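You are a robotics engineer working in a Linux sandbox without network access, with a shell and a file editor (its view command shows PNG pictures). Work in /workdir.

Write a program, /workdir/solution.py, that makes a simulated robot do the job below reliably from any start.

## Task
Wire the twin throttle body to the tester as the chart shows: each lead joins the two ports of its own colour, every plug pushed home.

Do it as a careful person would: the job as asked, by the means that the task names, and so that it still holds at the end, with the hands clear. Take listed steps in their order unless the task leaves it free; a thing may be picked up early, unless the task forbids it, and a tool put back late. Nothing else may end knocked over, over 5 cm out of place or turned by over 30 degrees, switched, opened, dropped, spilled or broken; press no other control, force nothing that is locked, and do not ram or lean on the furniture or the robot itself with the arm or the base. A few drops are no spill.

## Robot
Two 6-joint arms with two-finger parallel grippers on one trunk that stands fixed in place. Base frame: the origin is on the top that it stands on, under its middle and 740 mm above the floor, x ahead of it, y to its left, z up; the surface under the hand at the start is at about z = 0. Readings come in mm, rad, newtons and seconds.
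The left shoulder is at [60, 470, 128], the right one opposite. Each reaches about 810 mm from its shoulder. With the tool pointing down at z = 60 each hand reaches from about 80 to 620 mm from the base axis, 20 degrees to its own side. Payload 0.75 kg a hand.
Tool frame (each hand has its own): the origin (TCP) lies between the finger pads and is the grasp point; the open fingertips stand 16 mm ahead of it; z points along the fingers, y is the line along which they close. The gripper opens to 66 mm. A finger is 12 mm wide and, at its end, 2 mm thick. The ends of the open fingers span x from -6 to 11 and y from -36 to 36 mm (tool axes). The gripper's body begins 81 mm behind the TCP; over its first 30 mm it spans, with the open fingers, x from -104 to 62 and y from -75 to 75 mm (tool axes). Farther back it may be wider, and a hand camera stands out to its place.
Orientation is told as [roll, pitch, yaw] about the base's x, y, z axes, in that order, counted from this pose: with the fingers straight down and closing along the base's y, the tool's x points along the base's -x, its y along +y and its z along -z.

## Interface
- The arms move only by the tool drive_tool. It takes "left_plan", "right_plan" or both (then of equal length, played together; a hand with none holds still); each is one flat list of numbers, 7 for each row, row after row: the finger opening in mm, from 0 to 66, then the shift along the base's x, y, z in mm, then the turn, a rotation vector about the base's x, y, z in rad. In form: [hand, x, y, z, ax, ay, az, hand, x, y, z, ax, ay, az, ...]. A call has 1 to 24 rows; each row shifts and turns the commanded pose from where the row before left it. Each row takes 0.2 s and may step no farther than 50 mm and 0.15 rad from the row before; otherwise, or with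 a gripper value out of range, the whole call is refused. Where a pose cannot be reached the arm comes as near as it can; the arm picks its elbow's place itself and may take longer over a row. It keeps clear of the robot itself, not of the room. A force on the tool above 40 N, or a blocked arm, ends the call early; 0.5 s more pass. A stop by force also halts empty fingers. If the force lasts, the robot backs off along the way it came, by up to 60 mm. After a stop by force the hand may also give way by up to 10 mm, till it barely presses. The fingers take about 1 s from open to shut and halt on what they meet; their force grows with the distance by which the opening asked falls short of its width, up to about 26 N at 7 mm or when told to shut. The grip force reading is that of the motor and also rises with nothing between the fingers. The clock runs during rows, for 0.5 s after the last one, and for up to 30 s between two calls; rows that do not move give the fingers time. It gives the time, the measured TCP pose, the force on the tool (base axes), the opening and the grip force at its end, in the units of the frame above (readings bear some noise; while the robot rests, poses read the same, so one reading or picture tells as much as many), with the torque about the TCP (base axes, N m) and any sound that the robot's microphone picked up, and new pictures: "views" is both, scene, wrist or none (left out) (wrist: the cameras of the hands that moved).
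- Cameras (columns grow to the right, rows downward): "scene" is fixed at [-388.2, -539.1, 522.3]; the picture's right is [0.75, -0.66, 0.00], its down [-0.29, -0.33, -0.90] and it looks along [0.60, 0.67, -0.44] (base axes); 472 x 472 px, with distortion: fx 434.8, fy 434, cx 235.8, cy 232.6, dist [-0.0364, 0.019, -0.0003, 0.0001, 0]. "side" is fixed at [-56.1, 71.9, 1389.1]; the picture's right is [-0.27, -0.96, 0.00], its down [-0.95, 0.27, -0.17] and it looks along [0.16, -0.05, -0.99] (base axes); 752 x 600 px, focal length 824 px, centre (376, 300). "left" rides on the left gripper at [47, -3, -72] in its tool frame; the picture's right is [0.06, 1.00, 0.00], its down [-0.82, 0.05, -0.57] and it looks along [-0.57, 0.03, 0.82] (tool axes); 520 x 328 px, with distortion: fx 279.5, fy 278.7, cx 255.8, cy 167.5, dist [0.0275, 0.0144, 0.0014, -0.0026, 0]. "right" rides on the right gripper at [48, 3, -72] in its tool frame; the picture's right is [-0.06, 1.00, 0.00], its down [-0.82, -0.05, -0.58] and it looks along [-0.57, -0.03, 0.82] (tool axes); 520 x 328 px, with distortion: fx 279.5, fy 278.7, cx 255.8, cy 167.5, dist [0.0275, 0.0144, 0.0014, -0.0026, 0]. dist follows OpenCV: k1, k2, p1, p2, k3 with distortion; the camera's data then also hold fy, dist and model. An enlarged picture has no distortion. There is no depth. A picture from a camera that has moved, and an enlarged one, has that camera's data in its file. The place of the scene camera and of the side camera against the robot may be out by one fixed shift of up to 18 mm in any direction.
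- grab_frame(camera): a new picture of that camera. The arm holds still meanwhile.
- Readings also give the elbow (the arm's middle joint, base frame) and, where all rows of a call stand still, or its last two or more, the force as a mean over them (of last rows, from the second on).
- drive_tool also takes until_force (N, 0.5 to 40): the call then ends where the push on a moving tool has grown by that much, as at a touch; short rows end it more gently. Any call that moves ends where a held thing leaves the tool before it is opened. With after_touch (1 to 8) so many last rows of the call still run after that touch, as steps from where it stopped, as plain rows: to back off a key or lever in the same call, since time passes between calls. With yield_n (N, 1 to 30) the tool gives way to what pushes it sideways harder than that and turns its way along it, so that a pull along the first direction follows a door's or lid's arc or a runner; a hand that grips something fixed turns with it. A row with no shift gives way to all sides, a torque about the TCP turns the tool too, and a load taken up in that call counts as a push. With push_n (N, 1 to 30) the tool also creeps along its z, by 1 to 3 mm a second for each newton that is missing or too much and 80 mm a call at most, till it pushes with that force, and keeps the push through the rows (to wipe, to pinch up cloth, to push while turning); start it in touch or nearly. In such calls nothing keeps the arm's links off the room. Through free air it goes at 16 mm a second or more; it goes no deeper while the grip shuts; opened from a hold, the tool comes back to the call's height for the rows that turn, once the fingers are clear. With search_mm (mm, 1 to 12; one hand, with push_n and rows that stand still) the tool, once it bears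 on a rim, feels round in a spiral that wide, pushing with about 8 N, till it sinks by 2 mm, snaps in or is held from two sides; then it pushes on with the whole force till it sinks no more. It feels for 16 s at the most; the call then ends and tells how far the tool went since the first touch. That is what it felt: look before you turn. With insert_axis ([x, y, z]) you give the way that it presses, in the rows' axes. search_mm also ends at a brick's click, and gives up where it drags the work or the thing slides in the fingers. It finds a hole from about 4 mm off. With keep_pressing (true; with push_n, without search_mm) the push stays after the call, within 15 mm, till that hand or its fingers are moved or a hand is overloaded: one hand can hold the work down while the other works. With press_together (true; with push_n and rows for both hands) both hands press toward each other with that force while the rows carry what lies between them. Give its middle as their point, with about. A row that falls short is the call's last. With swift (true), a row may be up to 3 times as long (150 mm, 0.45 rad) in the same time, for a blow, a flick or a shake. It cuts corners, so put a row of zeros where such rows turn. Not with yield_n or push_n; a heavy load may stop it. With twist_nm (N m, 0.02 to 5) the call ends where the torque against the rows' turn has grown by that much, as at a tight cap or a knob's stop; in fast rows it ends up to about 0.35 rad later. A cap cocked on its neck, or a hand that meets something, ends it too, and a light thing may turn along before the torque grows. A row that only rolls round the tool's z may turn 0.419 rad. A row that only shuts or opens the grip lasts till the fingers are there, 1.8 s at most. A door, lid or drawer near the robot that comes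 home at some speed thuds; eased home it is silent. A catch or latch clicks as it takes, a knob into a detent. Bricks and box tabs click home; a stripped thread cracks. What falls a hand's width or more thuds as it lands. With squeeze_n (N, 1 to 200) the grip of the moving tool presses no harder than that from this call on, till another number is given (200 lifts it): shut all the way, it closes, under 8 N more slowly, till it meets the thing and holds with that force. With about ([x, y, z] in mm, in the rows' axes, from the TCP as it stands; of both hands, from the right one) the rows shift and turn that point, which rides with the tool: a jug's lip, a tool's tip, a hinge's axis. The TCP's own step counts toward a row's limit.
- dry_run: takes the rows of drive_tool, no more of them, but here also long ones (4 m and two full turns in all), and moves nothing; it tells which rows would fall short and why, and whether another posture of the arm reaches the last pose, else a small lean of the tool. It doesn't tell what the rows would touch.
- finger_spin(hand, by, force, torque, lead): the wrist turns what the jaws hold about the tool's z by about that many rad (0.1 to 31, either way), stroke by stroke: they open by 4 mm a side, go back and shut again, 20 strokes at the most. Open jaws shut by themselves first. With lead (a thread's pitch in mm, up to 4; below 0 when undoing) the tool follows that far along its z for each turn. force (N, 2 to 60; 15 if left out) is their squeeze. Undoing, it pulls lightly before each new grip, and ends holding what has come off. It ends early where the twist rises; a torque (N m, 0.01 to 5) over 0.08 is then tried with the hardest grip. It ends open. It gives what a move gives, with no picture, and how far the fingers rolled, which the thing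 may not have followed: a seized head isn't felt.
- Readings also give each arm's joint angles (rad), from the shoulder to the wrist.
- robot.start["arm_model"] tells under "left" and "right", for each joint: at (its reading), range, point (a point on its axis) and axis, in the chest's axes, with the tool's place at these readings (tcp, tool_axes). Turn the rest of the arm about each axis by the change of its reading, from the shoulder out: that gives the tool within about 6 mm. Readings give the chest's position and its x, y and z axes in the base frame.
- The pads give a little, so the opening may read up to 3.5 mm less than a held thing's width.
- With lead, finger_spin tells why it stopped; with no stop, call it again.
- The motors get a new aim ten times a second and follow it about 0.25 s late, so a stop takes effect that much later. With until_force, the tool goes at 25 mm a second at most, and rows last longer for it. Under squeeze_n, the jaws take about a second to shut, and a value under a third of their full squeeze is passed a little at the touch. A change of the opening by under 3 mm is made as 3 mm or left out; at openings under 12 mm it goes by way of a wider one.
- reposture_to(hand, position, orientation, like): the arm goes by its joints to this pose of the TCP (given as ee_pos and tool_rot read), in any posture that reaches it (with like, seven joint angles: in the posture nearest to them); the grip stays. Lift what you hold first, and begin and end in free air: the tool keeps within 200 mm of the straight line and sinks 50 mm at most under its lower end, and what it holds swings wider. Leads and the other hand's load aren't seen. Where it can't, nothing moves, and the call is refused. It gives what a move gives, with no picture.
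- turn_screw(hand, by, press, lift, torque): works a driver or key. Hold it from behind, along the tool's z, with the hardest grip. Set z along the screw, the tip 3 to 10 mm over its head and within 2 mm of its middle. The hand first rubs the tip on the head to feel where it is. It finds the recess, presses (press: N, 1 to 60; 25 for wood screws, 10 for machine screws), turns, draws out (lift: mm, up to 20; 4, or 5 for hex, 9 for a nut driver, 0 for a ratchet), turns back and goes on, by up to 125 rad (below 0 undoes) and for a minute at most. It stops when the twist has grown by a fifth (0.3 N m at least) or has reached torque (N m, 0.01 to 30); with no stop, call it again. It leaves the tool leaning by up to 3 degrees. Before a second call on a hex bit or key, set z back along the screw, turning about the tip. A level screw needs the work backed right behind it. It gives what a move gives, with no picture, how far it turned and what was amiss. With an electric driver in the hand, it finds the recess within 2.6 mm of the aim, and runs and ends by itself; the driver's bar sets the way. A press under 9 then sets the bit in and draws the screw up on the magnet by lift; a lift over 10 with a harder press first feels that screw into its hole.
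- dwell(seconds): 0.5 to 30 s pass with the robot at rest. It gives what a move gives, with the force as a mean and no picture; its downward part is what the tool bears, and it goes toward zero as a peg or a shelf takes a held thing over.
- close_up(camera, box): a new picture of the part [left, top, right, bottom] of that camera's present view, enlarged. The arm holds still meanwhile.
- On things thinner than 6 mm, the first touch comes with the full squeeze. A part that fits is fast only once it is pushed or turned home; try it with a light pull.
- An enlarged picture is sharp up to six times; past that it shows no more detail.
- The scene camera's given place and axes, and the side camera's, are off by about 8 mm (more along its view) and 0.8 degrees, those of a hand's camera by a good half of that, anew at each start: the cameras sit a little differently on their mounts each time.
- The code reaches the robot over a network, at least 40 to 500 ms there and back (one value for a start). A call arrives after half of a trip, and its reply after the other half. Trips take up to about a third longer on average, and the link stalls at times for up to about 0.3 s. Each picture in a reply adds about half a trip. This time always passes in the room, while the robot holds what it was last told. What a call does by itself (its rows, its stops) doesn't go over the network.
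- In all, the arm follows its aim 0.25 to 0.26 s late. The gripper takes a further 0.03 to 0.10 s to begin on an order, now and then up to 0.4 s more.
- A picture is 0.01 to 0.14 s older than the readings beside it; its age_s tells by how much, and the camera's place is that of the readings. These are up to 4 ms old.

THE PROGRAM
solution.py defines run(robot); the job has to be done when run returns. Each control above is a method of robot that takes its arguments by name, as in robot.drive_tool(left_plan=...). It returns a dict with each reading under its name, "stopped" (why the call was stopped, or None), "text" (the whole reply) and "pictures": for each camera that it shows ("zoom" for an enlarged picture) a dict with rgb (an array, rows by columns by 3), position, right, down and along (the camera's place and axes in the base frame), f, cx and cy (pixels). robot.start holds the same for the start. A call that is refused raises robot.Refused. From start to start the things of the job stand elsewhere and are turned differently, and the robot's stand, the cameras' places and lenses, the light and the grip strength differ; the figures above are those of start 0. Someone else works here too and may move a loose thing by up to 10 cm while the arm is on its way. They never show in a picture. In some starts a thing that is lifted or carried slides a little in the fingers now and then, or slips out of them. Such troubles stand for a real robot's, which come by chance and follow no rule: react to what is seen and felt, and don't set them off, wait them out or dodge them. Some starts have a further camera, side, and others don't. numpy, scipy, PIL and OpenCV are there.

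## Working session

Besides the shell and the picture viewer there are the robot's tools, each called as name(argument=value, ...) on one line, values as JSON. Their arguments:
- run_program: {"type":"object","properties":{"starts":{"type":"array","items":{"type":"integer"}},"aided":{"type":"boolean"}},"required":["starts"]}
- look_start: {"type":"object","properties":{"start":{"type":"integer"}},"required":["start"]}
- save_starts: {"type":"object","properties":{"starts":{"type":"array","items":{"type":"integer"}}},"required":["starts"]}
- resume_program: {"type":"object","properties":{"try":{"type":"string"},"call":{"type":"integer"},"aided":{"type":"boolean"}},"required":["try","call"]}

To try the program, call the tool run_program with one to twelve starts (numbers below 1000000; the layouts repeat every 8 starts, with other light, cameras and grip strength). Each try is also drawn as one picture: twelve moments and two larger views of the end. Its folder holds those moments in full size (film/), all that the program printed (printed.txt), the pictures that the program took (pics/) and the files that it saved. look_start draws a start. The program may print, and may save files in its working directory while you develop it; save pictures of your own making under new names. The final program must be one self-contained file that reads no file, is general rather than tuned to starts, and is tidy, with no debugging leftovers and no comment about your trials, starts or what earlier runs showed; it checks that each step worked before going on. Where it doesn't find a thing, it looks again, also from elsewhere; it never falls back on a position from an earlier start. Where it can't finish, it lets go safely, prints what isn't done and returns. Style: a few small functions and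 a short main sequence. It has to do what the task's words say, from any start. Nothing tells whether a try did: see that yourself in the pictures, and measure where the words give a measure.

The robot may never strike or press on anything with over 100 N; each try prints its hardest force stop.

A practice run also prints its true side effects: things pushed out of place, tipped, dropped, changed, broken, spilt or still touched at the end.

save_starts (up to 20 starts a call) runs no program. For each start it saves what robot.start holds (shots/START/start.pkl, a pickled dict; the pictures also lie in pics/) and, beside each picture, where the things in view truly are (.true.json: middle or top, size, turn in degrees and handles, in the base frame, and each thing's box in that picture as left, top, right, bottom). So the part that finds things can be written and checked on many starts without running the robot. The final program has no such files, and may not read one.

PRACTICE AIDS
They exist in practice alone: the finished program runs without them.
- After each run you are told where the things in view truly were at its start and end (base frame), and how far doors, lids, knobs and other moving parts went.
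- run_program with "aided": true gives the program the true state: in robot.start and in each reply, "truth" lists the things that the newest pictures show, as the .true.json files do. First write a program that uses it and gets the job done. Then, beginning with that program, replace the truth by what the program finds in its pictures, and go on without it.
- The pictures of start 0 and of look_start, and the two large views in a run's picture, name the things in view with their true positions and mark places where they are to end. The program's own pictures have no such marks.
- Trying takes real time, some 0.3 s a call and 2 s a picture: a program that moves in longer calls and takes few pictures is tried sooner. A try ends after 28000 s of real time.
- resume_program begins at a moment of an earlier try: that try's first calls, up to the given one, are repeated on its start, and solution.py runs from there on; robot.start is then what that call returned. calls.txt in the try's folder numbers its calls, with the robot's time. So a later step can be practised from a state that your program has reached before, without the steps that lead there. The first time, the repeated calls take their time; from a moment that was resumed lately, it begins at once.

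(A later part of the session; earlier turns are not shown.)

run_program(starts=[8,10,16,17,18,19,20,21,22,23])

```text
start 8: the program ran to its end; ended at 1558 s after 885 calls; force stops 1, the hardest at 51 N; side effects: none; picture: runs/023_start8/film.png
truly, at the start (base frame, mm): test lead middle [181.0, 232.0, 4.0]; test plug middle [290.0, 306.0, 8.0], turned -55.0 degrees; test plug middle [315.0, 270.0, 8.0], turned -56.0 degrees; test lead middle [128.0, -215.0, 3.0]; test plug middle [224.0, -117.0, 8.0], turned -54.0 degrees; test plug middle [250.0, -152.0, 8.0], turned -54.0 degrees; test lead middle [50.0, 184.0, 4.0]; test plug middle [181.0, 224.0, 8.0], turned -83.0 degrees; test plug middle [187.0, 181.0, 8.0], turned -84.0 degrees; test lead middle [-27.0, -149.0, 2.0]; test plug middle [109.0, -129.0, 8.0], turned -91.0 degrees; test plug middle [108.0, -173.0, 8.0], turned -91.0 degrees; test lead middle [117.0, 148.0, 3.0]; test plug middle [254.0, 119.0, 8.0], turned -112.0 degrees; test plug middle [232.0, 80.0, 8.0], turned -105.0 degrees; wiring chart middle [612.0, 103.0, 133.0], turned -93.0 degrees
truly, at the end (base frame, mm): test lead middle [204.0, 41.0, 44.0]; test plug middle [269.0, 214.0, 55.0], turned -87.0 degrees; test plug middle [268.0, -130.0, 55.0], turned -90.0 degrees; test lead middle [168.0, 28.0, 26.0]; test plug middle [269.0, 170.0, 55.0], turned -89.0 degrees; test plug middle [269.0, -85.0, 55.0], turned -90.0 degrees; test lead middle [170.0, -34.0, 29.0]; test plug middle [269.0, 125.0, 55.0], turned -89.0 degrees; test plug middle [269.0, -175.0, 55.0], turned -91.0 degrees; test lead middle [176.0, -93.0, 32.0]; test plug middle [268.0, 79.0, 55.0], turned -88.0 degrees; test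 plug middle [268.0, -264.0, 55.0], turned -92.0 degrees; test lead middle [158.0, -87.0, 23.0]; test plug middle [269.0, 35.0, 55.0], turned -90.0 degrees; test plug middle [268.0, -220.0, 55.0], turned -90.0 degrees
Setback: the right hand has met something
Setback: stopped in row 4 (right hand): the arm was blocked (hand on something outside); the commanded pose is now the measured one
Setback: the left hand has met something
Setback: the left hand has met something
Setback: stopped in row 3 (left hand): the force on the tool passed its limit at 51 N (the readings are from after the stop); the commanded pose is now the measured one
Setback: the left hand has met something
Setback: the left hand has met something
All plugs are home.

start 10: the program ran to its end; ended at 1235 s after 659 calls; force stops 0; side effects: none; picture: runs/023_start10/film.png
truly, at the start (base frame, mm): test lead middle [119.0, 260.0, 3.0]; test plug middle [252.0, 295.0, 8.0], turned -84.0 degrees; test plug middle [256.0, 252.0, 8.0], turned -84.0 degrees; test lead middle [119.0, -101.0, 3.0]; test plug middle [215.0, -4.0, 8.0], turned -54.0 degrees; test plug middle [241.0, -40.0, 8.0], turned -54.0 degrees; test lead middle [73.0, 146.0, 4.0]; test plug middle [203.0, 193.0, 8.0], turned -79.0 degrees; test plug middle [209.0, 154.0, 8.0], turned -80.0 degrees; test lead middle [37.0, -177.0, 4.0]; test plug middle [165.0, -128.0, 8.0], turned -77.0 degrees; test plug middle [175.0, -171.0, 8.0], turned -79.0 degrees; test lead middle [57.0, 92.0, 4.0]; test plug middle [190.0, 93.0, 8.0], turned -101.0 degrees; test plug middle [189.0, 48.0, 8.0], turned -101.0 degrees; wiring chart middle [577.0, 221.0, 133.0], turned -93.0 degrees
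truly, at the end (base frame, mm): test lead middle [187.0, 136.0, 24.0]; test plug middle [269.0, 314.0, 55.0], turned -88.0 degrees; test plug middle [269.0, -30.0, 55.0], turned -91.0 degrees; test lead middle [157.0, 142.0, 23.0]; test plug middle [269.0, 270.0, 55.0], turned -90.0 degrees; test plug middle [269.0, 15.0, 55.0], turned -90.0 degrees; test lead middle [189.0, 98.0, 28.0]; test plug middle [269.0, 225.0, 55.0], turned -90.0 degrees; test plug middle [269.0, -75.0, 55.0], turned -91.0 degrees; test lead middle [176.0, 12.0, 29.0]; test plug middle [268.0, 180.0, 55.0], turned -89.0 degrees; test plug middle [269.0, -165.0, 56.0], turned -91.0 degrees; test lead middle [156.0, 1.0, 24.0]; test plug middle [269.0, 135.0, 54.0], turned -90.0 degrees; test plug middle [269.0, -120.0, 55.0], turned -91.0 degrees
Setback: the yellow plug has slipped
All plugs are home.

start 16: the program ran to its end; ended at 1764 s after 1114 calls; force stops 0; side effects: none; picture: runs/023_start16/film.png
truly, at the start (base frame, mm): test lead middle [181.0, 232.0, 4.0]; test plug middle [290.0, 306.0, 8.0], turned -55.0 degrees; test plug middle [315.0, 270.0, 8.0], turned -56.0 degrees; test lead middle [128.0, -215.0, 3.0]; test plug middle [224.0, -117.0, 8.0], turned -54.0 degrees; test plug middle [250.0, -152.0, 8.0], turned -54.0 degrees; test lead middle [50.0, 184.0, 4.0]; test plug middle [181.0, 224.0, 8.0], turned -83.0 degrees; test plug middle [187.0, 181.0, 8.0], turned -84.0 degrees; test lead middle [-27.0, -149.0, 2.0]; test plug middle [109.0, -129.0, 8.0], turned -91.0 degrees; test plug middle [108.0, -173.0, 8.0], turned -91.0 degrees; test lead middle [117.0, 148.0, 3.0]; test plug middle [254.0, 119.0, 8.0], turned -112.0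 degrees; test plug middle [232.0, 80.0, 8.0], turned -105.0 degrees; wiring chart middle [612.0, 103.0, 133.0], turned -93.0 degrees
truly, at the end (base frame, mm): test lead middle [197.0, 39.0, 43.0]; test plug middle [269.0, 215.0, 55.0], turned 91.0 degrees; test plug middle [269.0, -129.0, 55.0], turned -92.0 degrees; test lead middle [155.0, 40.0, 26.0]; test plug middle [269.0, 170.0, 55.0], turned -89.0 degrees; test plug middle [269.0, -85.0, 55.0], turned -90.0 degrees; test lead middle [188.0, -22.0, 29.0]; test plug middle [269.0, 125.0, 55.0], turned -90.0 degrees; test plug middle [269.0, -175.0, 55.0], turned -91.0 degrees; test lead middle [174.0, -93.0, 35.0]; test plug middle [269.0, 80.0, 55.0], turned -90.0 degrees; test plug middle [269.0, -265.0, 55.0], turned -91.0 degrees; test lead middle [155.0, -94.0, 24.0]; test plug middle [269.0, 35.0, 54.0], turned -89.0 degrees; test plug middle [269.0, -220.0, 55.0], turned -90.0 degrees
Setback: the left hand has met something
Setback: the left hand has met something
Setback: the fingers missed the white plug
Setback: the left hand has met something
Setback: the right hand has met something
Setback: the right hand has met something
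Setback: the fingers missed the white plug
All plugs are home.

start 17: the program ran to its end; ended at 3050 s after 1508 calls; force stops 7, the hardest at 50 N; side effects: none; picture: runs/023_start17/film.png
truly, at the start (base frame, mm): test lead middle [123.0, 184.0, 3.0]; test plug middle [258.0, 161.0, 8.0], turned -109.0 degrees; test plug middle [244.0, 120.0, 8.0], turned -109.0 degrees; test lead middle [24.0, -236.0, 4.0]; test plug middle [161.0, -203.0, 8.0], turned -82.0 degrees; test plug middle [153.0, -232.0, 8.0], turned -84.0 degrees; test lead middle [89.0, -108.0, 4.0]; test plug middle [193.0, -18.0, 8.0], turned -59.0 degrees; test plug middle [217.0, -57.0, 8.0], turned -55.0 degrees; test lead middle [133.0, -240.0, 11.0]; test plug middle [258.0, -266.0, 8.0], turned 83.0 degrees; test plug middle [256.0, -306.0, 8.0], turned 61.0 degrees; test lead middle [55.0, -144.0, 3.0]; test plug middle [192.0, -113.0, 8.0], turned -85.0 degrees; test plug middle [189.0, -167.0, 8.0], turned -93.0 degrees
truly, at the end (base frame, mm): test lead middle [177.0, -56.0, 30.0]; test plug middle [269.0, 115.0, 55.0], turned -90.0 degrees; test plug middle [265.0, -229.0, 53.0], turned -91.0 degrees; test lead middle [167.0, -77.0, 18.0]; test plug middle [268.0, 70.0, 54.0], turned -88.0 degrees; test plug middle [269.0, -185.0, 54.0], turned -89.0 degrees; test lead middle [171.0, -127.0, 25.0]; test plug middle [268.0, 25.0, 54.0], turned -89.0 degrees; test plug middle [269.0, -275.0, 55.0], turned -89.0 degrees; test lead middle [199.0, -249.0, 20.0]; test plug middle [275.0, -286.0, 8.0], turned 171.0 degrees; test plug middle [269.0, -366.0, 56.0], turned -87.0 degrees; test lead middle [184.0, -185.0, 30.0]; test plug middle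 [269.0, -319.0, 55.0], turned -93.0 degrees; test plug middle [269.0, -65.0, 55.0], turned -89.0 degrees
Setback: stopped in row 4 (right hand): the force on the tool passed its limit at 40 N (the readings are from after the stop); the commanded pose is now the measured one
Setback: stopped in row 2 (right hand): the force on the tool passed its limit at 50 N (the readings are from after the stop); the commanded pose is now the measured one
Setback: stopped in row 3 (right hand): the force on the tool passed its limit at 47 N (the readings are from after the stop); the commanded pose is now the measured one
Setback: stopped in row 8 (right hand): the force on the tool passed its limit at 40 N (the readings are from after the stop); the commanded pose is now the measured one
Setback: stopped in row 8 (right hand): the force on the tool passed its limit at 40 N (the readings are from after the stop); the commanded pose is now the measured one
Setback: stopped in row 3 (right hand): the force on the tool passed its limit at 48 N (the readings are from after the stop); the commanded pose is now the measured one
Setback: the left hand has met something
Setback: the white plug isn't where it was seen
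Setback: the white plug isn't where it was seen
Setback: the white plug isn't where it was seen
Setback: the hand can't get at the white plug
Setback: the hand can't get at the white plug
Setback: the white plug isn't where it was seen
Setback: the white plug isn't where it was seen
Setback: the hand can't get at the white plug
Setback: the right hand has met something
Setback: the white plug isn't where it was seen
Setback: the white plug isn't where it was seen
Setback: the white plug isn't where it was seen
Setback: the white plug isn't where it was seen
Setback: the hand can't get at the white plug
Setback: the white plug isn't where it was seen
Setback: the hand can't get at the white plug
Setback: the white plug isn't where it was seen
Setback: stopped in row 2 (right hand): the force on the tool passed its limit at 44 N (the readings are from after the stop); the commanded pose is now the measured one
Setback: the hand can't get at the white plug
Setback: the white plug isn't where it was seen
Setback: the white plug isn't where it was seen
Setback: the white plug isn't where it was seen
Setback: the hand can't get at the white plug
Not done: white at the throttle body

start 18: the program ran to its end; ended at 1181 s after 660 calls; force stops 0; side effects: none; picture: runs/023_start18/film.png
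truly, at the start (base frame, mm): test lead middle [119.0, 260.0, 3.0]; test plug middle [252.0, 295.0, 8.0], turned -84.0 degrees; test plug middle [256.0, 252.0, 8.0], turned -84.0 degrees; test lead middle [119.0, -101.0, 3.0]; test plug middle [215.0, -4.0, 8.0], turned -54.0 degrees; test plug middle [241.0, -40.0, 8.0], turned -54.0 degrees; test lead middle [73.0, 146.0, 4.0]; test plug middle [203.0, 193.0, 8.0], turned -79.0 degrees; test plug middle [209.0, 154.0, 8.0], turned -80.0 degrees; test lead middle [37.0, -177.0, 4.0]; test plug middle [165.0, -128.0, 8.0], turned -77.0 degrees; test plug middle [175.0, -171.0, 8.0], turned -79.0 degrees; test lead middle [57.0, 92.0, 4.0]; test plug middle [190.0, 93.0, 8.0], turned -101.0 degrees; test plug middle [189.0, 48.0, 8.0], turned -101.0 degrees; wiring chart middle [577.0, 221.0, 133.0], turned -93.0 degrees
truly, at the end (base frame, mm): test lead middle [181.0, 141.0, 26.0]; test plug middle [269.0, 314.0, 55.0], turned -89.0 degrees; test plug middle [269.0, -30.0, 55.0], turned -90.0 degrees; test lead middle [156.0, 143.0, 23.0]; test plug middle [269.0, 270.0, 55.0], turned -89.0 degrees; test plug middle [269.0, 15.0, 55.0], turned -91.0 degrees; test lead middle [182.0, 94.0, 28.0]; test plug middle [269.0, 225.0, 54.0], turned -90.0 degrees; test plug middle [269.0, -75.0, 55.0], turned -91.0 degrees; test lead middle [176.0, 12.0, 30.0]; test plug middle [269.0, 180.0, 55.0], turned -89.0 degrees; test plug middle [269.0, -165.0, 56.0], turned -91.0 degrees; test lead middle [155.0, 2.0, 24.0]; test plug middle [268.0, 135.0, 54.0], turned -90.0 degrees; test plug middle [269.0, -120.0, 54.0], turned -91.0 degrees
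All plugs are home.

start 19: the program ran to its end; ended at 1266 s after 744 calls; force stops 0; side effects: none; picture: runs/023_start19/film.png
truly, at the start (base frame, mm): test lead middle [90.0, 288.0, 3.0]; test plug middle [218.0, 240.0, 8.0], turned -120.0 degrees; test plug middle [197.0, 202.0, 8.0], turned -120.0 degrees; test lead middle [19.0, -118.0, 3.0]; test plug middle [154.0, -90.0, 8.0], turned -88.0 degrees; test plug middle [155.0, -134.0, 8.0], turned -88.0 degrees; test lead middle [98.0, 124.0, 3.0]; test plug middle [235.0, 129.0, 8.0], turned -97.0 degrees; test plug middle [229.0, 85.0, 8.0], turned -97.0 degrees; test lead middle [-16.0, -229.0, 2.0]; test plug middle [110.0, -175.0, 8.0], turned -77.0 degrees; test plug middle [120.0, -218.0, 8.0], turned -77.0 degrees; test lead middle [121.0, -100.0, 4.0]; test plug middle [257.0, -78.0, 8.0], turned -90.0 degrees; test plug middle [257.0, -122.0, 8.0], turned -90.0 degrees; wiring chart middle [579.0, 27.0, 133.0], turned -104.0 degrees
truly, at the end (base frame, mm): test lead middle [181.0, 39.0, 27.0]; test plug middle [269.0, 214.0, 55.0], turned -89.0 degrees; test plug middle [269.0, -130.0, 55.0], turned -91.0 degrees; test lead middle [183.0, 12.0, 30.0]; test plug middle [269.0, 170.0, 55.0], turned -90.0 degrees; test plug middle [269.0, -85.0, 56.0], turned 84.0 degrees; test lead middle [175.0, -15.0, 24.0]; test plug middle [269.0, 125.0, 55.0], turned -90.0 degrees; test plug middle [269.0, -174.0, 55.0], turned -91.0 degrees; test lead middle [176.0, -93.0, 31.0]; test plug middle [268.0, 80.0, 54.0], turned -90.0 degrees; test plug middle [268.0, -265.0, 56.0], turned -90.0 degrees; test lead middle [156.0, -88.0, 22.0]; test plug middle [269.0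, 35.0, 55.0], turned -89.0 degrees; test plug middle [269.0, -219.0, 55.0], turned -91.0 degrees
Setback: the yellow plug isn't where it was seen
Setback: the yellow plug isn't where it was seen
Setback: the yellow plug isn't where it was seen
Setback: the yellow plug isn't where it was seen
All plugs are home.

start 20: the program ran to its end; ended at 1271 s after 699 calls; force stops 0; side effects: none; picture: runs/023_start20/film.png
truly, at the start (base frame, mm): test lead middle [75.0, 213.0, 5.0]; test plug middle [195.0, 292.0, 8.0], turned -64.0 degrees; test plug middle [200.0, 248.0, 8.0], turned -65.0 degrees; test lead middle [-3.0, 111.0, 3.0]; test plug middle [139.0, 105.0, 8.0], turned -98.0 degrees; test plug middle [119.0, 75.0, 8.0], turned -91.0 degrees; test lead middle [119.0, 162.0, 7.0]; test plug middle [253.0, 201.0, 8.0], turned -82.0 degrees; test plug middle [253.0, 160.0, 8.0], turned -86.0 degrees; test lead middle [81.0, -156.0, 3.0]; test plug middle [218.0, -151.0, 8.0], turned -97.0 degrees; test plug middle [213.0, -195.0, 8.0], turned -97.0 degrees; test lead middle [112.0, 123.0, 4.0]; test plug middle [241.0, 71.0, 8.0], turned -121.0 degrees; test plug middle [215.0, 36.0, 8.0], turned -120.0 degrees
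truly, at the end (base frame, mm): test lead middle [179.0, 135.0, 27.0]; test plug middle [268.0, 314.0, 55.0], turned -88.0 degrees; test plug middle [269.0, -30.0, 55.0], turned -91.0 degrees; test lead middle [157.0, 129.0, 23.0]; test plug middle [269.0, 270.0, 55.0], turned -90.0 degrees; test plug middle [269.0, 15.0, 54.0], turned -89.0 degrees; test lead middle [172.0, 81.0, 27.0]; test plug middle [268.0, 225.0, 55.0], turned -90.0 degrees; test plug middle [269.0, -74.0, 55.0], turned -91.0 degrees; test lead middle [175.0, 9.0, 29.0]; test plug middle [268.0, 179.0, 55.0], turned -89.0 degrees; test plug middle [268.0, -164.0, 55.0], turned -91.0 degrees; test lead middle [181.0, 52.0, 29.0]; test plug middle [269.0, 135.0, 55.0], turned -92.0 degrees; test plug middle [269.0, -119.0, 55.0], turned -92.0 degrees
All plugs are home.

start 21: the program ran to its end; ended at 1572 s after 759 calls; force stops 0; side effects: none; picture: runs/023_start21/film.png
truly, at the start (base frame, mm): test lead middle [210.0, 268.0, 3.0]; test plug middle [339.0, 314.0, 8.0], turned -80.0 degrees; test plug middle [347.0, 271.0, 8.0], turned -80.0 degrees; test lead middle [42.0, -171.0, 3.0]; test plug middle [146.0, -83.0, 8.0], turned -59.0 degrees; test plug middle [169.0, -121.0, 8.0], turned -59.0 degrees; test lead middle [122.0, 84.0, 4.0]; test plug middle [258.0, 101.0, 8.0], turned -91.0 degrees; test plug middle [257.0, 62.0, 8.0], turned -95.0 degrees; test lead middle [31.0, -270.0, 3.0]; test plug middle [138.0, -184.0, 8.0], turned -60.0 degrees; test plug middle [160.0, -222.0, 8.0], turned -60.0 degrees; test lead middle [121.0, 64.0, 6.0]; test plug middle [249.0, 3.0, 8.0], turned -117.0 degrees; test plug middle [213.0, -31.0, 8.0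], turned -124.0 degrees; wiring chart middle [529.0, 31.0, 133.0], turned -97.0 degrees
truly, at the end (base frame, mm): test lead middle [178.0, 39.0, 31.0]; test plug middle [268.0, 215.0, 56.0], turned -81.0 degrees; test plug middle [269.0, -129.0, 55.0], turned -91.0 degrees; test lead middle [170.0, 36.0, 21.0]; test plug middle [269.0, 170.0, 55.0], turned -90.0 degrees; test plug middle [268.0, -85.0, 54.0], turned -90.0 degrees; test lead middle [186.0, -43.0, 22.0]; test plug middle [269.0, 125.0, 54.0], turned -90.0 degrees; test plug middle [269.0, -175.0, 55.0], turned -90.0 degrees; test lead middle [177.0, -92.0, 27.0]; test plug middle [269.0, 79.0, 55.0], turned -88.0 degrees; test plug middle [269.0, -264.0, 55.0], turned -92.0 degrees; test lead middle [198.0, -69.0, 40.0]; test plug middle [269.0, 35.0, 55.0], turned 91.0 degrees; test plug middle [269.0, -219.0, 55.0], turned 88.0 degrees
All plugs are home.

start 22: the program ran to its end; ended at 1210 s after 605 calls; force stops 0; side effects: none; picture: runs/023_start22/film.png
truly, at the start (base frame, mm): test lead middle [113.0, 131.0, 3.0]; test plug middle [248.0, 108.0, 8.0], turned -109.0 degrees; test plug middle [234.0, 67.0, 8.0], turned -109.0 degrees; test lead middle [42.0, -242.0, 3.0]; test plug middle [164.0, -210.0, 8.0], turned -66.0 degrees; test plug middle [182.0, -251.0, 8.0], turned -66.0 degrees; test lead middle [91.0, -103.0, 4.0]; test plug middle [196.0, -19.0, 8.0], turned -61.0 degrees; test plug middle [219.0, -49.0, 8.0], turned -65.0 degrees; test lead middle [-33.0, -284.0, 1.0]; test plug middle [103.0, -276.0, 8.0], turned -96.0 degrees; test plug middle [99.0, -320.0, 8.0], turned -96.0 degrees; test lead middle [119.0, -152.0, 3.0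]; test plug middle [253.0, -139.0, 8.0], turned -93.0 degrees; test plug middle [255.0, -183.0, 8.0], turned -95.0 degrees
truly, at the end (base frame, mm): test lead middle [175.0, -58.0, 29.0]; test plug middle [269.0, 114.0, 55.0], turned -88.0 degrees; test plug middle [269.0, -230.0, 55.0], turned -90.0 degrees; test lead middle [154.0, -58.0, 26.0]; test plug middle [269.0, 70.0, 55.0], turned -89.0 degrees; test plug middle [268.0, -185.0, 55.0], turned -89.0 degrees; test lead middle [174.0, -115.0, 31.0]; test plug middle [269.0, 25.0, 56.0], turned -89.0 degrees; test plug middle [269.0, -274.0, 55.0], turned -92.0 degrees; test lead middle [174.0, -192.0, 35.0]; test plug middle [269.0, -21.0, 55.0], turned -88.0 degrees; test plug middle [269.0, -365.0, 56.0], turned -92.0 degrees; test lead middle [158.0, -199.0, 22.0]; test plug middle [269.0, -65.0, 54.0], turned -90.0 degrees; test plug middle [269.0, -320.0, 55.0], turned -91.0 degrees
All plugs are home.

start 23: the program ran to its end; ended at 1223 s after 725 calls; force stops 0; side effects: none; picture: runs/023_start23/film.png
truly, at the start (base frame, mm): test lead middle [114.0, 162.0, 3.0]; test plug middle [250.0, 148.0, 8.0], turned -105.0 degrees; test plug middle [239.0, 106.0, 8.0], turned -105.0 degrees; test lead middle [5.0, -176.0, 4.0]; test plug middle [137.0, -130.0, 8.0], turned -80.0 degrees; test plug middle [140.0, -185.0, 9.0], turned -85.0 degrees; test lead middle [56.0, -74.0, 3.0]; test plug middle [169.0, 4.0, 8.0], turned -64.0 degrees; test plug middle [188.0, -36.0, 8.0], turned -64.0 degrees; test lead middle [89.0, -251.0, 4.0]; test plug middle [220.0, -304.0, 8.0], turned -115.0 degrees; test plug middle [191.0, -334.0, 8.0], turned -115.0 degrees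; test lead middle [110.0, -189.0, 3.0]; test plug middle [236.0, -138.0, 8.0], turned -75.0 degrees; test plug middle [247.0, -181.0, 8.0], turned -77.0 degrees; wiring chart middle [515.0, -132.0, 133.0], turned -82.0 degrees
truly, at the end (base frame, mm): test lead middle [180.0, -61.0, 31.0]; test plug middle [269.0, 115.0, 55.0], turned -89.0 degrees; test plug middle [269.0, -230.0, 54.0], turned -91.0 degrees; test lead middle [158.0, -64.0, 29.0]; test plug middle [269.0, 70.0, 55.0], turned -89.0 degrees; test plug middle [268.0, -185.0, 55.0], turned -90.0 degrees; test lead middle [164.0, -116.0, 25.0]; test plug middle [269.0, 25.0, 55.0], turned -90.0 degrees; test plug middle [269.0, -275.0, 54.0], turned -90.0 degrees; test lead middle [184.0, -177.0, 33.0]; test plug middle [269.0, -21.0, 55.0], turned -88.0 degrees; test plug middle [268.0, -364.0, 55.0], turned -92.0 degrees; test lead middle [168.0, -181.0, 22.0]; test plug middle [269.0, -65.0, 55.0], turned -90.0 degrees; test plug middle [269.0, -320.0, 54.0], turned -90.0 degrees; wiring chart middle [515.0, -132.0, 133.0], turned -82.0 degrees
Setback: the yellow plug has slipped
All plugs are home.
```

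```bash
cd /workdir; ls; ls dev; cd dev; mkdir -p v5; cp vis.py arm.py job.py dbg.py v5/; wc -l vis.py arm.py job.py dbg.py; cat job.py
```

```text
__pycache__
dev
pics
runs
shots
solution.py
start0
arm.py
base.py
boot_test.py
calls.py
dbg.py
e4.py
e5.py
e6.py
ed.py
enter_stat.py
exp1.py
exp2.py
exp3.py
exp4.py
exp5.py
exp6.py
fr.py
fr2.py
job.py
lay.py
lens_test.py
mk.sh
model6.py
mont.py
old
pick.py
plan_test.py
q.py
refit_test.py
scan_test.py
seg.sh
show.py
sight_test.py
stat.py
summ.py
t1.py
t10.py
t11.py
t12.py
t2.py
t3.py
t4.py
t5.py
t6.py
t7.py
t8.py
t9.py
tops.py
util.py
v1
v2
v3
v4
views6.pkl
vis.py
  327 vis.py
  219 arm.py
  519 job.py
   31 dbg.py
 1096 total


# ---------------------------------------------------------------- choosing what to do

@dataclass
class Grasp:
    """How far behind a plug's front the fingers take hold, and how the hand leans and is turned against the plug."""
    behind: float
    pitch: float
    roll: float = 0.0
    skew: float = 0.0

    @property
    def on_cord(self):
        return self.behind > ON_BOOT

    def point(self, plug):
        x, y, z = plug.p - self.behind * plug.F[:, 0]
        return np.array([x, y, max(z - 7, 4.5) if self.on_cord else z])

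    def pose(self, plug, back=0.0):
        R = hand(self.pitch, heading(plug.F) + self.skew, self.roll)
        return self.point(plug) - (11.5 + back) * R[:, 2], R

    def slant(self, plug):
        pitch = self.pitch - max(plug.F[2, 0], plug.F[2, 0] / 3)
        return 12 * abs(pitch - 0.33) + 25 * max(0.2 - pitch, 0) * (not self.on_cord) + 18 * abs(self.roll) + 6 * abs(self.skew)


ON_BODY, ON_BOOT, OPENING, SNAG = 20, 40, 24, 25
GRASPS = ([Grasp(ON_BODY, *lean) for lean in grid(np.linspace(0, 0.56, 6), np.linspace(-0.28, 0.28, 5))]
          + [Grasp(*on_cord) for on_cord in grid((54, 70), np.linspace(0, 0.7, 5), np.linspace(-0.42, 0.42, 5), (-0.55, 0, 0.55))])
PLUG_POINTS = grid(range(-42, 13, 6), (0,), (0,))


def hand_points():
    """Points on and between the open fingers, on their rail and on the cameras, in the tool's axes."""
    points = [grid((-20, 0, 20), np.linspace(-75, 75, 11), (-80,)), grid((40, 62), (-9, 9), (-74,)),
              grid((-104, -80, -55), (-22, 0, 22), (-97,))]
    for height in range(0, 91, 5):
        half_width, thickness = np.interp(height, (0, 68, 80), (6, 27, 20)), np.interp(height, (0, 65), (2, 26))
        points.append(grid(np.linspace(-1, 1, 5) * half_width, np.linspace(-1, 1, 7) * (OPENING / 2 + thickness), (16 - height,)))
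    return np.vstack(points)


HAND_POINTS = hand_points()


def box_distance(points, p, F, low, high):
    local = (points - p) @ F
    return np.maximum(low - local, local - high).max(-1).min()


def clearance(points, ports):
    """How far these points keep from the panels, the plugs in them and the robot's mast."""
    throttle, tester = ports[2], ports[7]
    boxes = [(throttle.p, throttle.F, (0, -127, -90), (108, 127, -43)), (throttle.p, throttle.F, (0, -103, -90), (22, 103, 12)),
             (throttle.p, throttle.F, (20, -106, -90), (100, 106, 35)), (tester.p, tester.F, (0, -126, -90), (115, 126, 53)),
             (np.zeros(3), np.eye(3), (-35, -35, 0), (35, 35, 500))]
    for port in ports:
        if port.state != "empty":
            boxes += [(port.p, port.F, (-31, -8, -8), (0, 8, 8)), (port.p, port.F, (-44, -4, -4), (0, 4, 4))]
    return min(box_distance(points, *box) for box in boxes)


def in_sight(point, eye, ports):
    return clearance(point + np.outer(np.arange(0, 150, 4), unit(eye - point)), ports) > 2


def loose_plugs(view, ports, colours=COLOURS, height=PLUG_RADIUS):
    return [plug for plug in find_plugs(view, colours, height) if in_sight(plug.middle, view.eye, ports)]


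def empty_ports(ports, colour):
    return [port for port in ports if port.colour == colour and port.state == "empty"]


def likely_plugs(view, ports):
    """The loose plugs in a picture; far ones count less, and so do those at places where a grasp has failed."""
    plugs = loose_plugs(view, ports)
    for plug in plugs:
        misses = sum(norm(at - plug.middle) < 25 for port in empty_ports(ports, plug.colour) for at in port.missed_at)
        plug.score -= max(norm(plug.middle - view.eye) - 480, 0) / 1000 + 0.07 * misses
    return plugs


def scan(arms, ports):
    """The loose plugs, clearest first. Looks from further places while some are missing or unclear."""
    views, seen = [], []
    for lookout in LOOKOUTS:
        for arm in arms:
            go_to(arm, *lookout)
        views += [arm.look() for arm in arms]
        seen += [plug for view in views[-2:] for plug in likely_plugs(view, ports)]
        plugs = []
        for plug in sorted(seen, key=lambda plug: -plug.score):
            same = [other for other in plugs if other.colour == plug.colour]
            if len(same) < len(empty_ports(ports, plug.colour)) and all(norm(plug.middle - other.middle) > 18 for other in same):
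                plugs.append(plug)
        log('scan', ' '.join('%s(%d,%d,%d)%.2f' % (g.colour[0], *g.middle[:2], np.degrees(heading(g.F)), g.score) for g in plugs))  # DBG
        if sum(plug.score > 0.78 for plug in plugs) == sum(port.state == "empty" for port in ports):
            break
    for arm in arms:
        go_to(arm, *LOOKOUTS[0])
    for i, v in enumerate(views): keep('scan' if i < 2 else 'scan2', view=v)  # DBG
    return views, plugs


def covers(port, ports, spot):
    """How much a lead is in the way over a spot of the table when it hangs from this port."""
    half_span = sum(other.p - port.p for other in ports if other.colour == port.colour) @ port.F[:, 1] / 2
    u = np.linspace(0.05, 1, 30)
    bow = np.c_[-u * (28 + np.sqrt(max((LEAD_LENGTH / 2) ** 2 - half_span ** 2, 0))), half_span * u ** 2.3]
    gaps = norm(bow - ((spot - port.p) @ port.F)[:2], axis=1)
    return np.max(np.interp(u, (0.2, 0.3, 0.6), (4, 2, 1)) * np.exp(-(gaps / np.interp(u, (0.2, 0.5), (45, 28))) ** 2))


def pair_up(plugs, ports, colour):
    """Gives a lead's left plug to its left port, and puts first the one that spreads the lead most."""
    ends, empty = [plug for plug in plugs if plug.colour == colour], empty_ports(ports, colour)
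    left = sum(plug.F[:, 1] for plug in ends)
    jobs = list(zip(sorted(ends, key=lambda plug: -plug.middle @ left), sorted(empty, key=lambda port: -port.p[1])))
    if sum(port.p[1] - plug.p[1] for plug, port in jobs) < 0:
        jobs.reverse()
    return sorted(jobs, key=lambda job: job[1].tries // 3)


def next_job(plugs, ports):
    """A plug and its port, such that begun leads get finished and few plugs get covered."""
    def cost(first, second):
        covered = sum(covers(port, ports, plug.p - behind * plug.F[:, 0])
                      for _, port in first for plug, _ in second for behind in (0, 40))
        tries = sum(port.tries for _, port in first)
        return covered + 20 * (len(first) == 2 and not tries) + 30 * (tries // 6)

    leads = [jobs for jobs in (pair_up(plugs, ports, colour) for colour in COLOURS) if jobs]
    if not leads:
        raise Setback("no loose plug is in view")
    costs = np.array([[cost(first, second) for second in leads] for first in leads])
    order = min(permutations(range(len(leads))), key=lambda order: np.triu(costs[np.ix_(order, order)], 1).sum())
    log('order', [leads[i][0][0].colour for i in order])  # DBG
    return leads[order[0]][0]


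def choose_grasp(arm, plug, ports, neighbours=(), cord_cost=14):
    """The least slanted grasp that the arm reaches and that keeps the hand off its surroundings, and its cost."""
    def awkwardness(grasp):
        return grasp.slant(plug) + grasp.on_cord * (cord_cost + grasp.behind / 15)

    best, least = None, np.inf
    for grasp in sorted(GRASPS, key=awkwardness):
        if awkwardness(grasp) < least and arm.reaches(*grasp.pose(plug, 25)):
            p, R = grasp.pose(plug)
            points = p + HAND_POINTS @ R.T
            cost = awkwardness(grasp) + 3.5 * max(6 - clearance(points, ports), 0)
            cost += sum(2 * max(2 - box_distance(points, other.p, other.F, (-31, -8, -8), (4, 8, 8)), 0) for other in neighbours)
            if cost < least:
                best, least = grasp, cost
    return best, least


def serves(arm, port):
    return port.p[1] * arm.sign > -90


def choose_arm(arms, plug, port, ports):
    return min(arms, key=lambda arm: choose_grasp(arm, plug, ports)[1] + 8 * (arm is not port.arm) + 12 * (not serves(arm, port)))


def free_spot(views, plugs, ports, colour, arms, near):
    """A bare place that these arms and the lead reach, away from the other plugs and from under the hanging leads."""
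    spots = grid(range(135, 206, 10), near + np.arange(-250, 251, 10), (PLUG_RADIUS,))
    spots = spots[np.all([spots[:, 1] * arm.sign > -115 for arm in arms], 0)]
    patch = grid(range(-24, 37, 4), range(-24, 25, 4), (0,))
    bare = np.max([sample(colour_masks(view)[0]["table"], view.project(spots[:, None] + patch)).mean(1) for view in views], 0)
    cost = abs(spots[:, 1] - near) / 150 - spots[:, 0] / 500 - 5 * bare
    cost += sum(3 * np.exp(-(norm(plug.middle - spots, axis=1) / 40) ** 2) for plug in plugs)
    for port in ports:
        if port.state != "empty":
            cost += [np.mean([covers(port, ports, spot + [ahead, 0, 0]) for ahead in (-10, 20)]) for spot in spots]
            cost += (port.colour == colour) * np.maximum(norm(spots - port.p, axis=1) - 0.7 * LEAD_LENGTH, 0) / 15
    return spots[cost.argmin()]


# ---------------------------------------------------------------- handling a plug

def viewpoints(arm, plug, ports):
    """Poses of the hand for a steep, a middling and a flat look at a plug; the least hidden first."""
    def cost(grasp):
        p, R = grasp.pose(plug, 115)
        hidden = sum(not in_sight(point, p + R @ arm.lens.eye, ports) for point in plug.p + PLUG_POINTS @ plug.F.T)
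        return grasp.slant(plug) + 3 * hidden + 50 * (not arm.reaches(p, R))

    leans = grid((-0.28, 0, 0.28), np.linspace(0, -heading(plug.F), 3))
    best = [min((Grasp(ON_BODY, pitch, *lean) for lean in leans), key=cost) for pitch in (0.05, 0.33, 0.6)]
    return [grasp.pose(plug, 115) for grasp in sorted(best, key=cost)]


def sight(arm, plug, ports):
    """Finds the plug, which its cord may hold in the air, and its neighbours anew from close above."""
    def doubt(other):
        return norm((other.middle - expected)[:2]) / 120 - other.score

    arm.opening, expected = 55, plug.middle
    for pose in viewpoints(arm, plug, ports):
        arm.move(*pose, pace=45)
        view = arm.look(around(expected, plug.F, (-70, 70), 70))
        keep('gaze', view=view)  # DBG
        near = [other for height in range(8, 45, 12) for other in loose_plugs(view, ports, [plug.colour], height)
                if norm(other.middle - expected) < 60]
        found = [other for other in sorted(near, key=doubt)[:4] + [plug] if refit(view, other, (4, 0.07))]
        log('gaze', expected, [(g.middle, round(float(g.score), 2)) for g in found])  # DBG
        if found:
            plug = min(found, key=doubt)
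            return plug, [other for other in loose_plugs(view, ports)
                          if other.score > 0.75 and norm(np.cross(other.middle - plug.middle, unit(view.eye - plug.middle))) > 12]
    return plug, []


def line_up(arm, plug, grasp):
    """Corrects the plug's pose by a picture, and shifts it by as much as a cord that is to be gripped bends away."""
    view = arm.look(around(plug.p, plug.F, (-grasp.behind - 35, 20), 22))
    seen = refit(view, plug)
    log('take', plug.p, np.degrees([heading(plug.F), plug.F[2, 0]]), plug.score, 'at', (grasp.point(plug) - arm.p) @ arm.R, arm.force)  # DBG
    if not grasp.on_cord:
        return seen
    shifts = np.arange(-20, 20.1, 0.5)
    hits = shifts[sample(colour_masks(view)[0][plug.colour], view.project(grasp.point(plug) + np.outer(shifts, arm.R[:, 1]))) > 0.5]
    if len(hits):
        plug.p = plug.p + arm.R[:, 1] * hits[abs(hits - min(hits, key=abs)) < 6].mean()
        log('cord off', hits[abs(hits - min(hits, key=abs)) < 6].mean(), len(hits))  # DBG
    return len(hits) > 0


def take(arm, plug, grasp):
    """Goes down with shut fingers, which part any cords as they open, and grips."""
    arm.opening = OPENING + 7
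    arm.move(*grasp.pose(plug, 100))
    arm.move(*grasp.pose(plug, 62), within=4)
    if not line_up(arm, plug, grasp):
        raise Setback(f"the {plug.colour} plug isn't where it was seen")
    arm.grip(0)
    arm.move(*grasp.pose(plug, 35))
    arm.move(*grasp.pose(plug, 17), within=2.5, pace=10)
    arm.grip(OPENING)
    for _ in range(3):
        line_up(arm, plug, grasp)
        if norm((grasp.point(plug) - arm.p) @ arm.R * [0.5, 1, 0]) < 2:
            break
        arm.move(*grasp.pose(plug, 17), within=1.8)
    arm.move(*grasp.pose(plug, 9), pace=6)
    arm.move(*grasp.pose(plug), within=1.8, pace=6)
    line_up(arm, plug, grasp)
    arm.grip(0)
    log('gap', arm.gap)  # DBG
    if not (1.2 if grasp.on_cord else 3.8) < arm.gap < 17:
        arm.grip(OPENING + 5)
        raise Setback(f"the fingers missed the {plug.colour} plug")
    arm.held = Plug(plug.colour, (plug.p - arm.p) @ arm.R * [1, 0, 1], arm.R.T @ plug.F @ euler(0, 0, grasp.skew))


def lift_out(arm, ports):
    """Draws the held plug back from under cords and plugs, then lifts it."""
    plug, up = held_plug(arm), arm.R[:, 2] / arm.R[2, 2]
    way_up = np.vstack([plug.p + PLUG_POINTS @ plug.F.T + height * up for height in range(24, 90, 6)])
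    slides = [plug.F[:, 0] * [-26, -26, 0] + [-farther, 0, 6] for farther in range(0, 61, 15)]
    slide = min(slides, key=lambda slide: max(14 - clearance(way_up + slide, ports), 0) + norm(slide) / 30)
    arm.move(arm.p + slide, arm.R, until_force=SNAG)
    arm.move(arm.p + 80 * up, arm.R, until_force=SNAG)


def pick(arm, plug, port, ports):
    """Takes a plug up by its body, or by its cord where the body can't be made out or got at."""
    port.missed_at.append(plug.middle)
    plug, neighbours = sight(arm, plug, ports)
    by_body = plug.score > 0.52 and len(port.missed_at) % 3
    grasp, cost = choose_grasp(arm, plug, ports, neighbours, cord_cost=14 if by_body else -30)
    log('grasp', np.array([grasp.behind, grasp.pitch, grasp.roll, grasp.skew]) if grasp else None, cost, plug.p, np.degrees([heading(plug.F), plug.F[2, 0]]), plug.score)  # DBG
    if cost > 70:
        raise Setback(f"the hand can't get at the {plug.colour} plug")
    if grasp.on_cord: log('CORD')  # DBG
    take(arm, plug, grasp)
    lift_out(arm, ports)
    port.missed_at.clear()


def held_plug(arm):
    return Plug(arm.held.colour, arm.p + arm.R @ arm.held.p, arm.R @ arm.held.F)


def see_held(arm, also=np.empty((0, 3))):
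    """Checks how the plug sits in the fingers."""
    plug = held_plug(arm)
    view = arm.look(np.r_[around(plug.p, plug.F, (-48, 20), 14), also])
    if arm.gap < 12 or not refit(view, plug, (4, 0.15)):
        raise Setback(f"the {plug.colour} plug has slipped")
    arm.held = Plug(plug.colour, (plug.p - arm.p) @ arm.R, arm.R.T @ plug.F)
    log('held', arm.held.p, arm.held.F[:, 0] * 57.3, plug.score, arm.gap)  # DBG
    return view


def see_port(arm, port, doubt=1):
    """Corrects the port's place from a picture that shows it with the held plug."""
    view = see_held(arm, around(port.p + [0, 0, 18], port.F, (15,), 20))
    steps = (0,) if doubt < 2 else (-doubt, 0, doubt)
    p, _, match = best_fit(view, PORT_OUTLINE[port.panel], shifted(port.p, port.F, (0,), steps, steps), (doubt, 0.02))
    keep('port', view=view, p=p, F=_, name=port.panel)  # DBG
    log('port', p - port.p, match, 'plug at', (held_plug(arm).p - p) @ port.F, 'F', arm.force)  # DBG
    if match > 0.45:
        port.p = p


def carry_pose(arm, p, F):
    """The hand's pose that brings the held plug to this pose. Past the middle, the hand leans toward its arm."""
    axis = arm.held.F[:, 0]
    side = unit(np.array([0, 1, 0]) - axis[1] * axis)
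    roll = arm.sign * np.interp(p[1] * arm.sign, (-110, -20), (-0.3, 0))
    R = F @ euler(roll, 0, 0) @ np.array([axis, side, np.cross(axis, side)])
    return p - R @ arm.held.p, R


def carry(arm, x, y):
    """Carries the held plug over a place, nose first and nose up, so that cords it has lifted slide off behind."""
    start = held_plug(arm).p[1]
    F = euler(0, -np.clip(0.65 - arm.held.F[2, 0], 0, 0.35), np.clip((y - start) / 200, -0.9, 0.9))
    for share in (0.4, 1):
        arm.move(*carry_pose(arm, np.array([225, start + share * (y - start), 105]), F), until_force=SNAG)
    arm.move(*carry_pose(arm, np.array([x, y, 92]), np.eye(3)), until_force=SNAG)


def offer(arm, port, offset, within):
    p, R = carry_pose(arm, port.p, port.F)
    arm.move(p + port.F @ offset, R, within, pace=15)


def depth(plug, port):
    return (plug.p - port.p) @ port.F[:, 0]


def in_hole(arm, port):
    offset = (held_plug(arm).p - port.p) @ port.F
    return arm.snapped or offset[0] - 0.7 * norm(offset[1:]) > 2.5 - PIN_LENGTH


def pressing(arm, port, force, rise=0.0, aside=0.0):
    """The aim at which the soft joints press the plug along the port's axis with this force."""
    push = force * port.F[:, 0]
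    torques = arm.J.T @ np.r_[push, np.cross(arm.R @ arm.held.p, push)] / 1000
    p, R = carry_pose(arm, port.p, port.F)
    return arm.joints_for(p + port.F @ [max(depth(held_plug(arm), port), -PIN_LENGTH), aside, rise], R) + torques / STIFFNESS


def enter(arm, port, ports):
    """Lines the pin up by sight and feels it into the hole."""
    see_held(arm)
    carry(arm, *(port.p - 50 * port.F[:, 0])[:2])
    see_held(arm)
    p, R = carry_pose(arm, port.p, port.F)
    log('room', clearance(p + HAND_POINTS @ R.T, ports))  # DBG
    if clearance(p + HAND_POINTS @ R.T, ports) < 1:
        raise Setback(f"the {port.colour} plug has tipped in the fingers")
    offer(arm, port, [-32, 0, -2], within=2)
    see_port(arm, port, doubt=4)
    for rise in (0.3, 0.3, 1.4, -1, 2.4, -2):
        for gap, doubt in ((23, 3), (15, 1)):
            offer(arm, port, [-gap, 0, rise], within=1.2)
            see_port(arm, port, doubt)
        arm.snapped = False
        for force in (0.5, 4, 9):
            arm.dither(pressing(arm, port, force, rise))
            log('feel', force, (held_plug(arm).p - port.p) @ port.F, arm.force)  # DBG
        see_held(arm)
        log('ENTER', rise, (held_plug(arm).p - port.p) @ port.F)  # DBG
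        if in_hole(arm, port):
            return
    raise Setback(f"the {port.colour} pin didn't find its hole")


def push_home(arm, port):
    """Wiggles and pushes ever harder till the plug snaps in."""
    for force in range(15, 31, 3):
        if arm.snapped or depth(held_plug(arm), port) > 7:
            break
        with suppress(Setback):
            arm.drive(*[pressing(arm, port, min(force, 17), 3 * np.cos(a), 3 * np.sin(a)) for a in np.arange(0, 12, 0.8)])
            arm.drive(*[pressing(arm, port, 0 if arm.snapped else force)] * 2)
        log('push', force, (held_plug(arm).p - port.p) @ port.F, arm.force, arm.snapped)  # DBG
        if force > 21 and not arm.snapped:
            arm.push(force, port.F[:, 0])
            log('spush', force, (held_plug(arm).p - port.p) @ port.F, arm.force, arm.snapped)  # DBG
    arm.drive(pressing(arm, port, 0))
    log('PUSHED', port.panel, port.colour, arm.side, port.p[1], arm.snapped)  # DBG


def let_go(arm, port):
    """Leaves the plug in the port, provided that it has snapped in or is seen to stick in the hole."""
    if not arm.snapped and port.state == "empty":
        see_port(arm, port)
        if not in_hole(arm, port):
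            raise Setback(f"the {port.colour} pin isn't in its hole")
    port.state = "home" if arm.snapped else "seated"
    arm.grip(OPENING)


def inspect(port):
    """Looks whether a plug is in the port, and whether it stands off the port's face."""
    port.arm.opening = 66
    for pitch, back in ((0.25, 75), (0.1, 100), (0.45, 75)):
        plug = Plug(port.colour, port.p, port.F)
        port.arm.move(*Grasp(ON_BODY, pitch).pose(plug, back))
        view = port.arm.look(around(port.p, port.F, (-55, 40), 22))
        if refit(view, plug):
            face, _, match = best_fit(view, PORT_OUTLINE[port.panel], shifted(plug.p, port.F, (0, 3, 6, 9), (0,), (0,)), (2, 0.02))
            keep('port', view=view, p=face, F=_, name=port.panel)  # DBG
            gap = np.linalg.lstsq(np.c_[port.F[:, 0], view.eye - face], view.eye - plug.p, rcond=None)[0][0]
            log('inspect', port.panel, port.colour, (plug.p - port.p) @ port.F, (plug.p - face) @ port.F, 'gap', gap, plug.score, match)  # DBG
            port.state = "home" if gap < (4 if port.state == "home" or port.pushes > 1 else 2.5) else "seated"
            return plug
    port.state = "empty"


def set_down(arm, spot):
    log('spot', spot)  # DBG
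    p, R = carry_pose(arm, spot + [15, 0, 0], np.eye(3))
    with suppress(Setback):
        carry(arm, spot[0] + 15, spot[1])
    with suppress(Setback):
        for height, within in ((45, np.inf), (22, 4)):
            arm.move([min(arm.p[0], p[0] + 10), arm.p[1], height], R, within, pace=15)
    log('let go', arm.p, arm.force)  # DBG
    arm.grip(OPENING + 5)


def withdraw(arm):
    """Lets go and takes the hand up and out of the way."""
    for _ in range(3):
        with suppress(Setback):
            if arm.held:
                arm.grip(OPENING + 5)
            if arm.p[2] < 110:
                arm.move(arm.p - arm.R[:, 2] * (130 - arm.p[2]), arm.R)
            go_to(arm, *LOOKOUTS[0])
            return


# ---------------------------------------------------------------- the job

def plug_in(arms, ports):
    """Brings one more plug to its port or, if it can't go there straight, to a free spot on the way."""
    views, plugs = scan(arms, ports)
    plug, port = next_job(plugs, ports)
    plugs.remove(plug)
    port.tries += 1
    arm = choose_arm(arms, plug, port, ports)
    log('JOB', plug.colour, plug.middle, port.panel, port.p[1], arm.side)  # DBG
    try:
        pick(arm, plug, port, ports)
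        if arm.gap > 12 and serves(arm, port):
            enter(arm, port, ports)
            push_home(arm, port)
            let_go(arm, port)
    except Setback as trouble:  # DBG
        log('SETBACK', trouble); trouble.logged = True; raise  # DBG
    finally:
        if arm.held and arm.gap > 1.2 and arm.p[2] > 45:
            arm.move([min(arm.p[0], port.p[0] - 60), *arm.p[1:]], arm.R, pace=15)
            takers = [arm] if serves(arm, port) else arms
            set_down(arm, free_spot(views, plugs, ports, port.colour, takers, port.p[1]))


def push_again(port):
    """Sees to a plug that isn't surely home: the fingers grip its boot and bear on its shoulder."""
    plug = inspect(port)
    port.pushes += 1
    if port.state == "seated":
        log('JOB again', port.colour, port.panel)  # DBG
        take(port.arm, plug, Grasp(ON_BOOT, 0.33))
        port.p, port.arm.snapped = plug.p + 6 * port.F[:, 0], False
        push_home(port.arm, port)
        let_go(port.arm, port)


def unfinished(ports):
    return [port for port in ports if port.state != "home"]


def work_on(arms, ports):
    """Does the next step; after the last one, looks at every plug once more."""
    seated = [port for port in ports if port.state == "seated" and port.pushes < 5]
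    try:
        if seated:
            push_again(seated[0])
        else:
            plug_in(arms, ports)
    finally:
        for arm in arms:
            withdraw(arm)
    if not unfinished(ports):
        for arm in arms:
            for port in ports:
                if port.arm is arm:
                    inspect(port)
            withdraw(arm)


def run(robot):
    arms, ports = [Arm(robot, "left"), Arm(robot, "right")], []
    for _ in range(40):
        try:
            ports = ports or locate_ports(arms)
            work_on(arms, ports)
        except (Setback, robot.Refused) as trouble:
            if not hasattr(trouble, 'logged'): log('SETBACK', trouble)  # DBG
            print("Setback:", trouble)
        if ports and not unfinished(ports):
            scan(arms, ports)  # DBG
            print("All plugs are home.")
            return
    print("Not done:", ", ".join(f"{port.colour} at the {port.panel}" for port in unfinished(ports)) or "the whole job")
```

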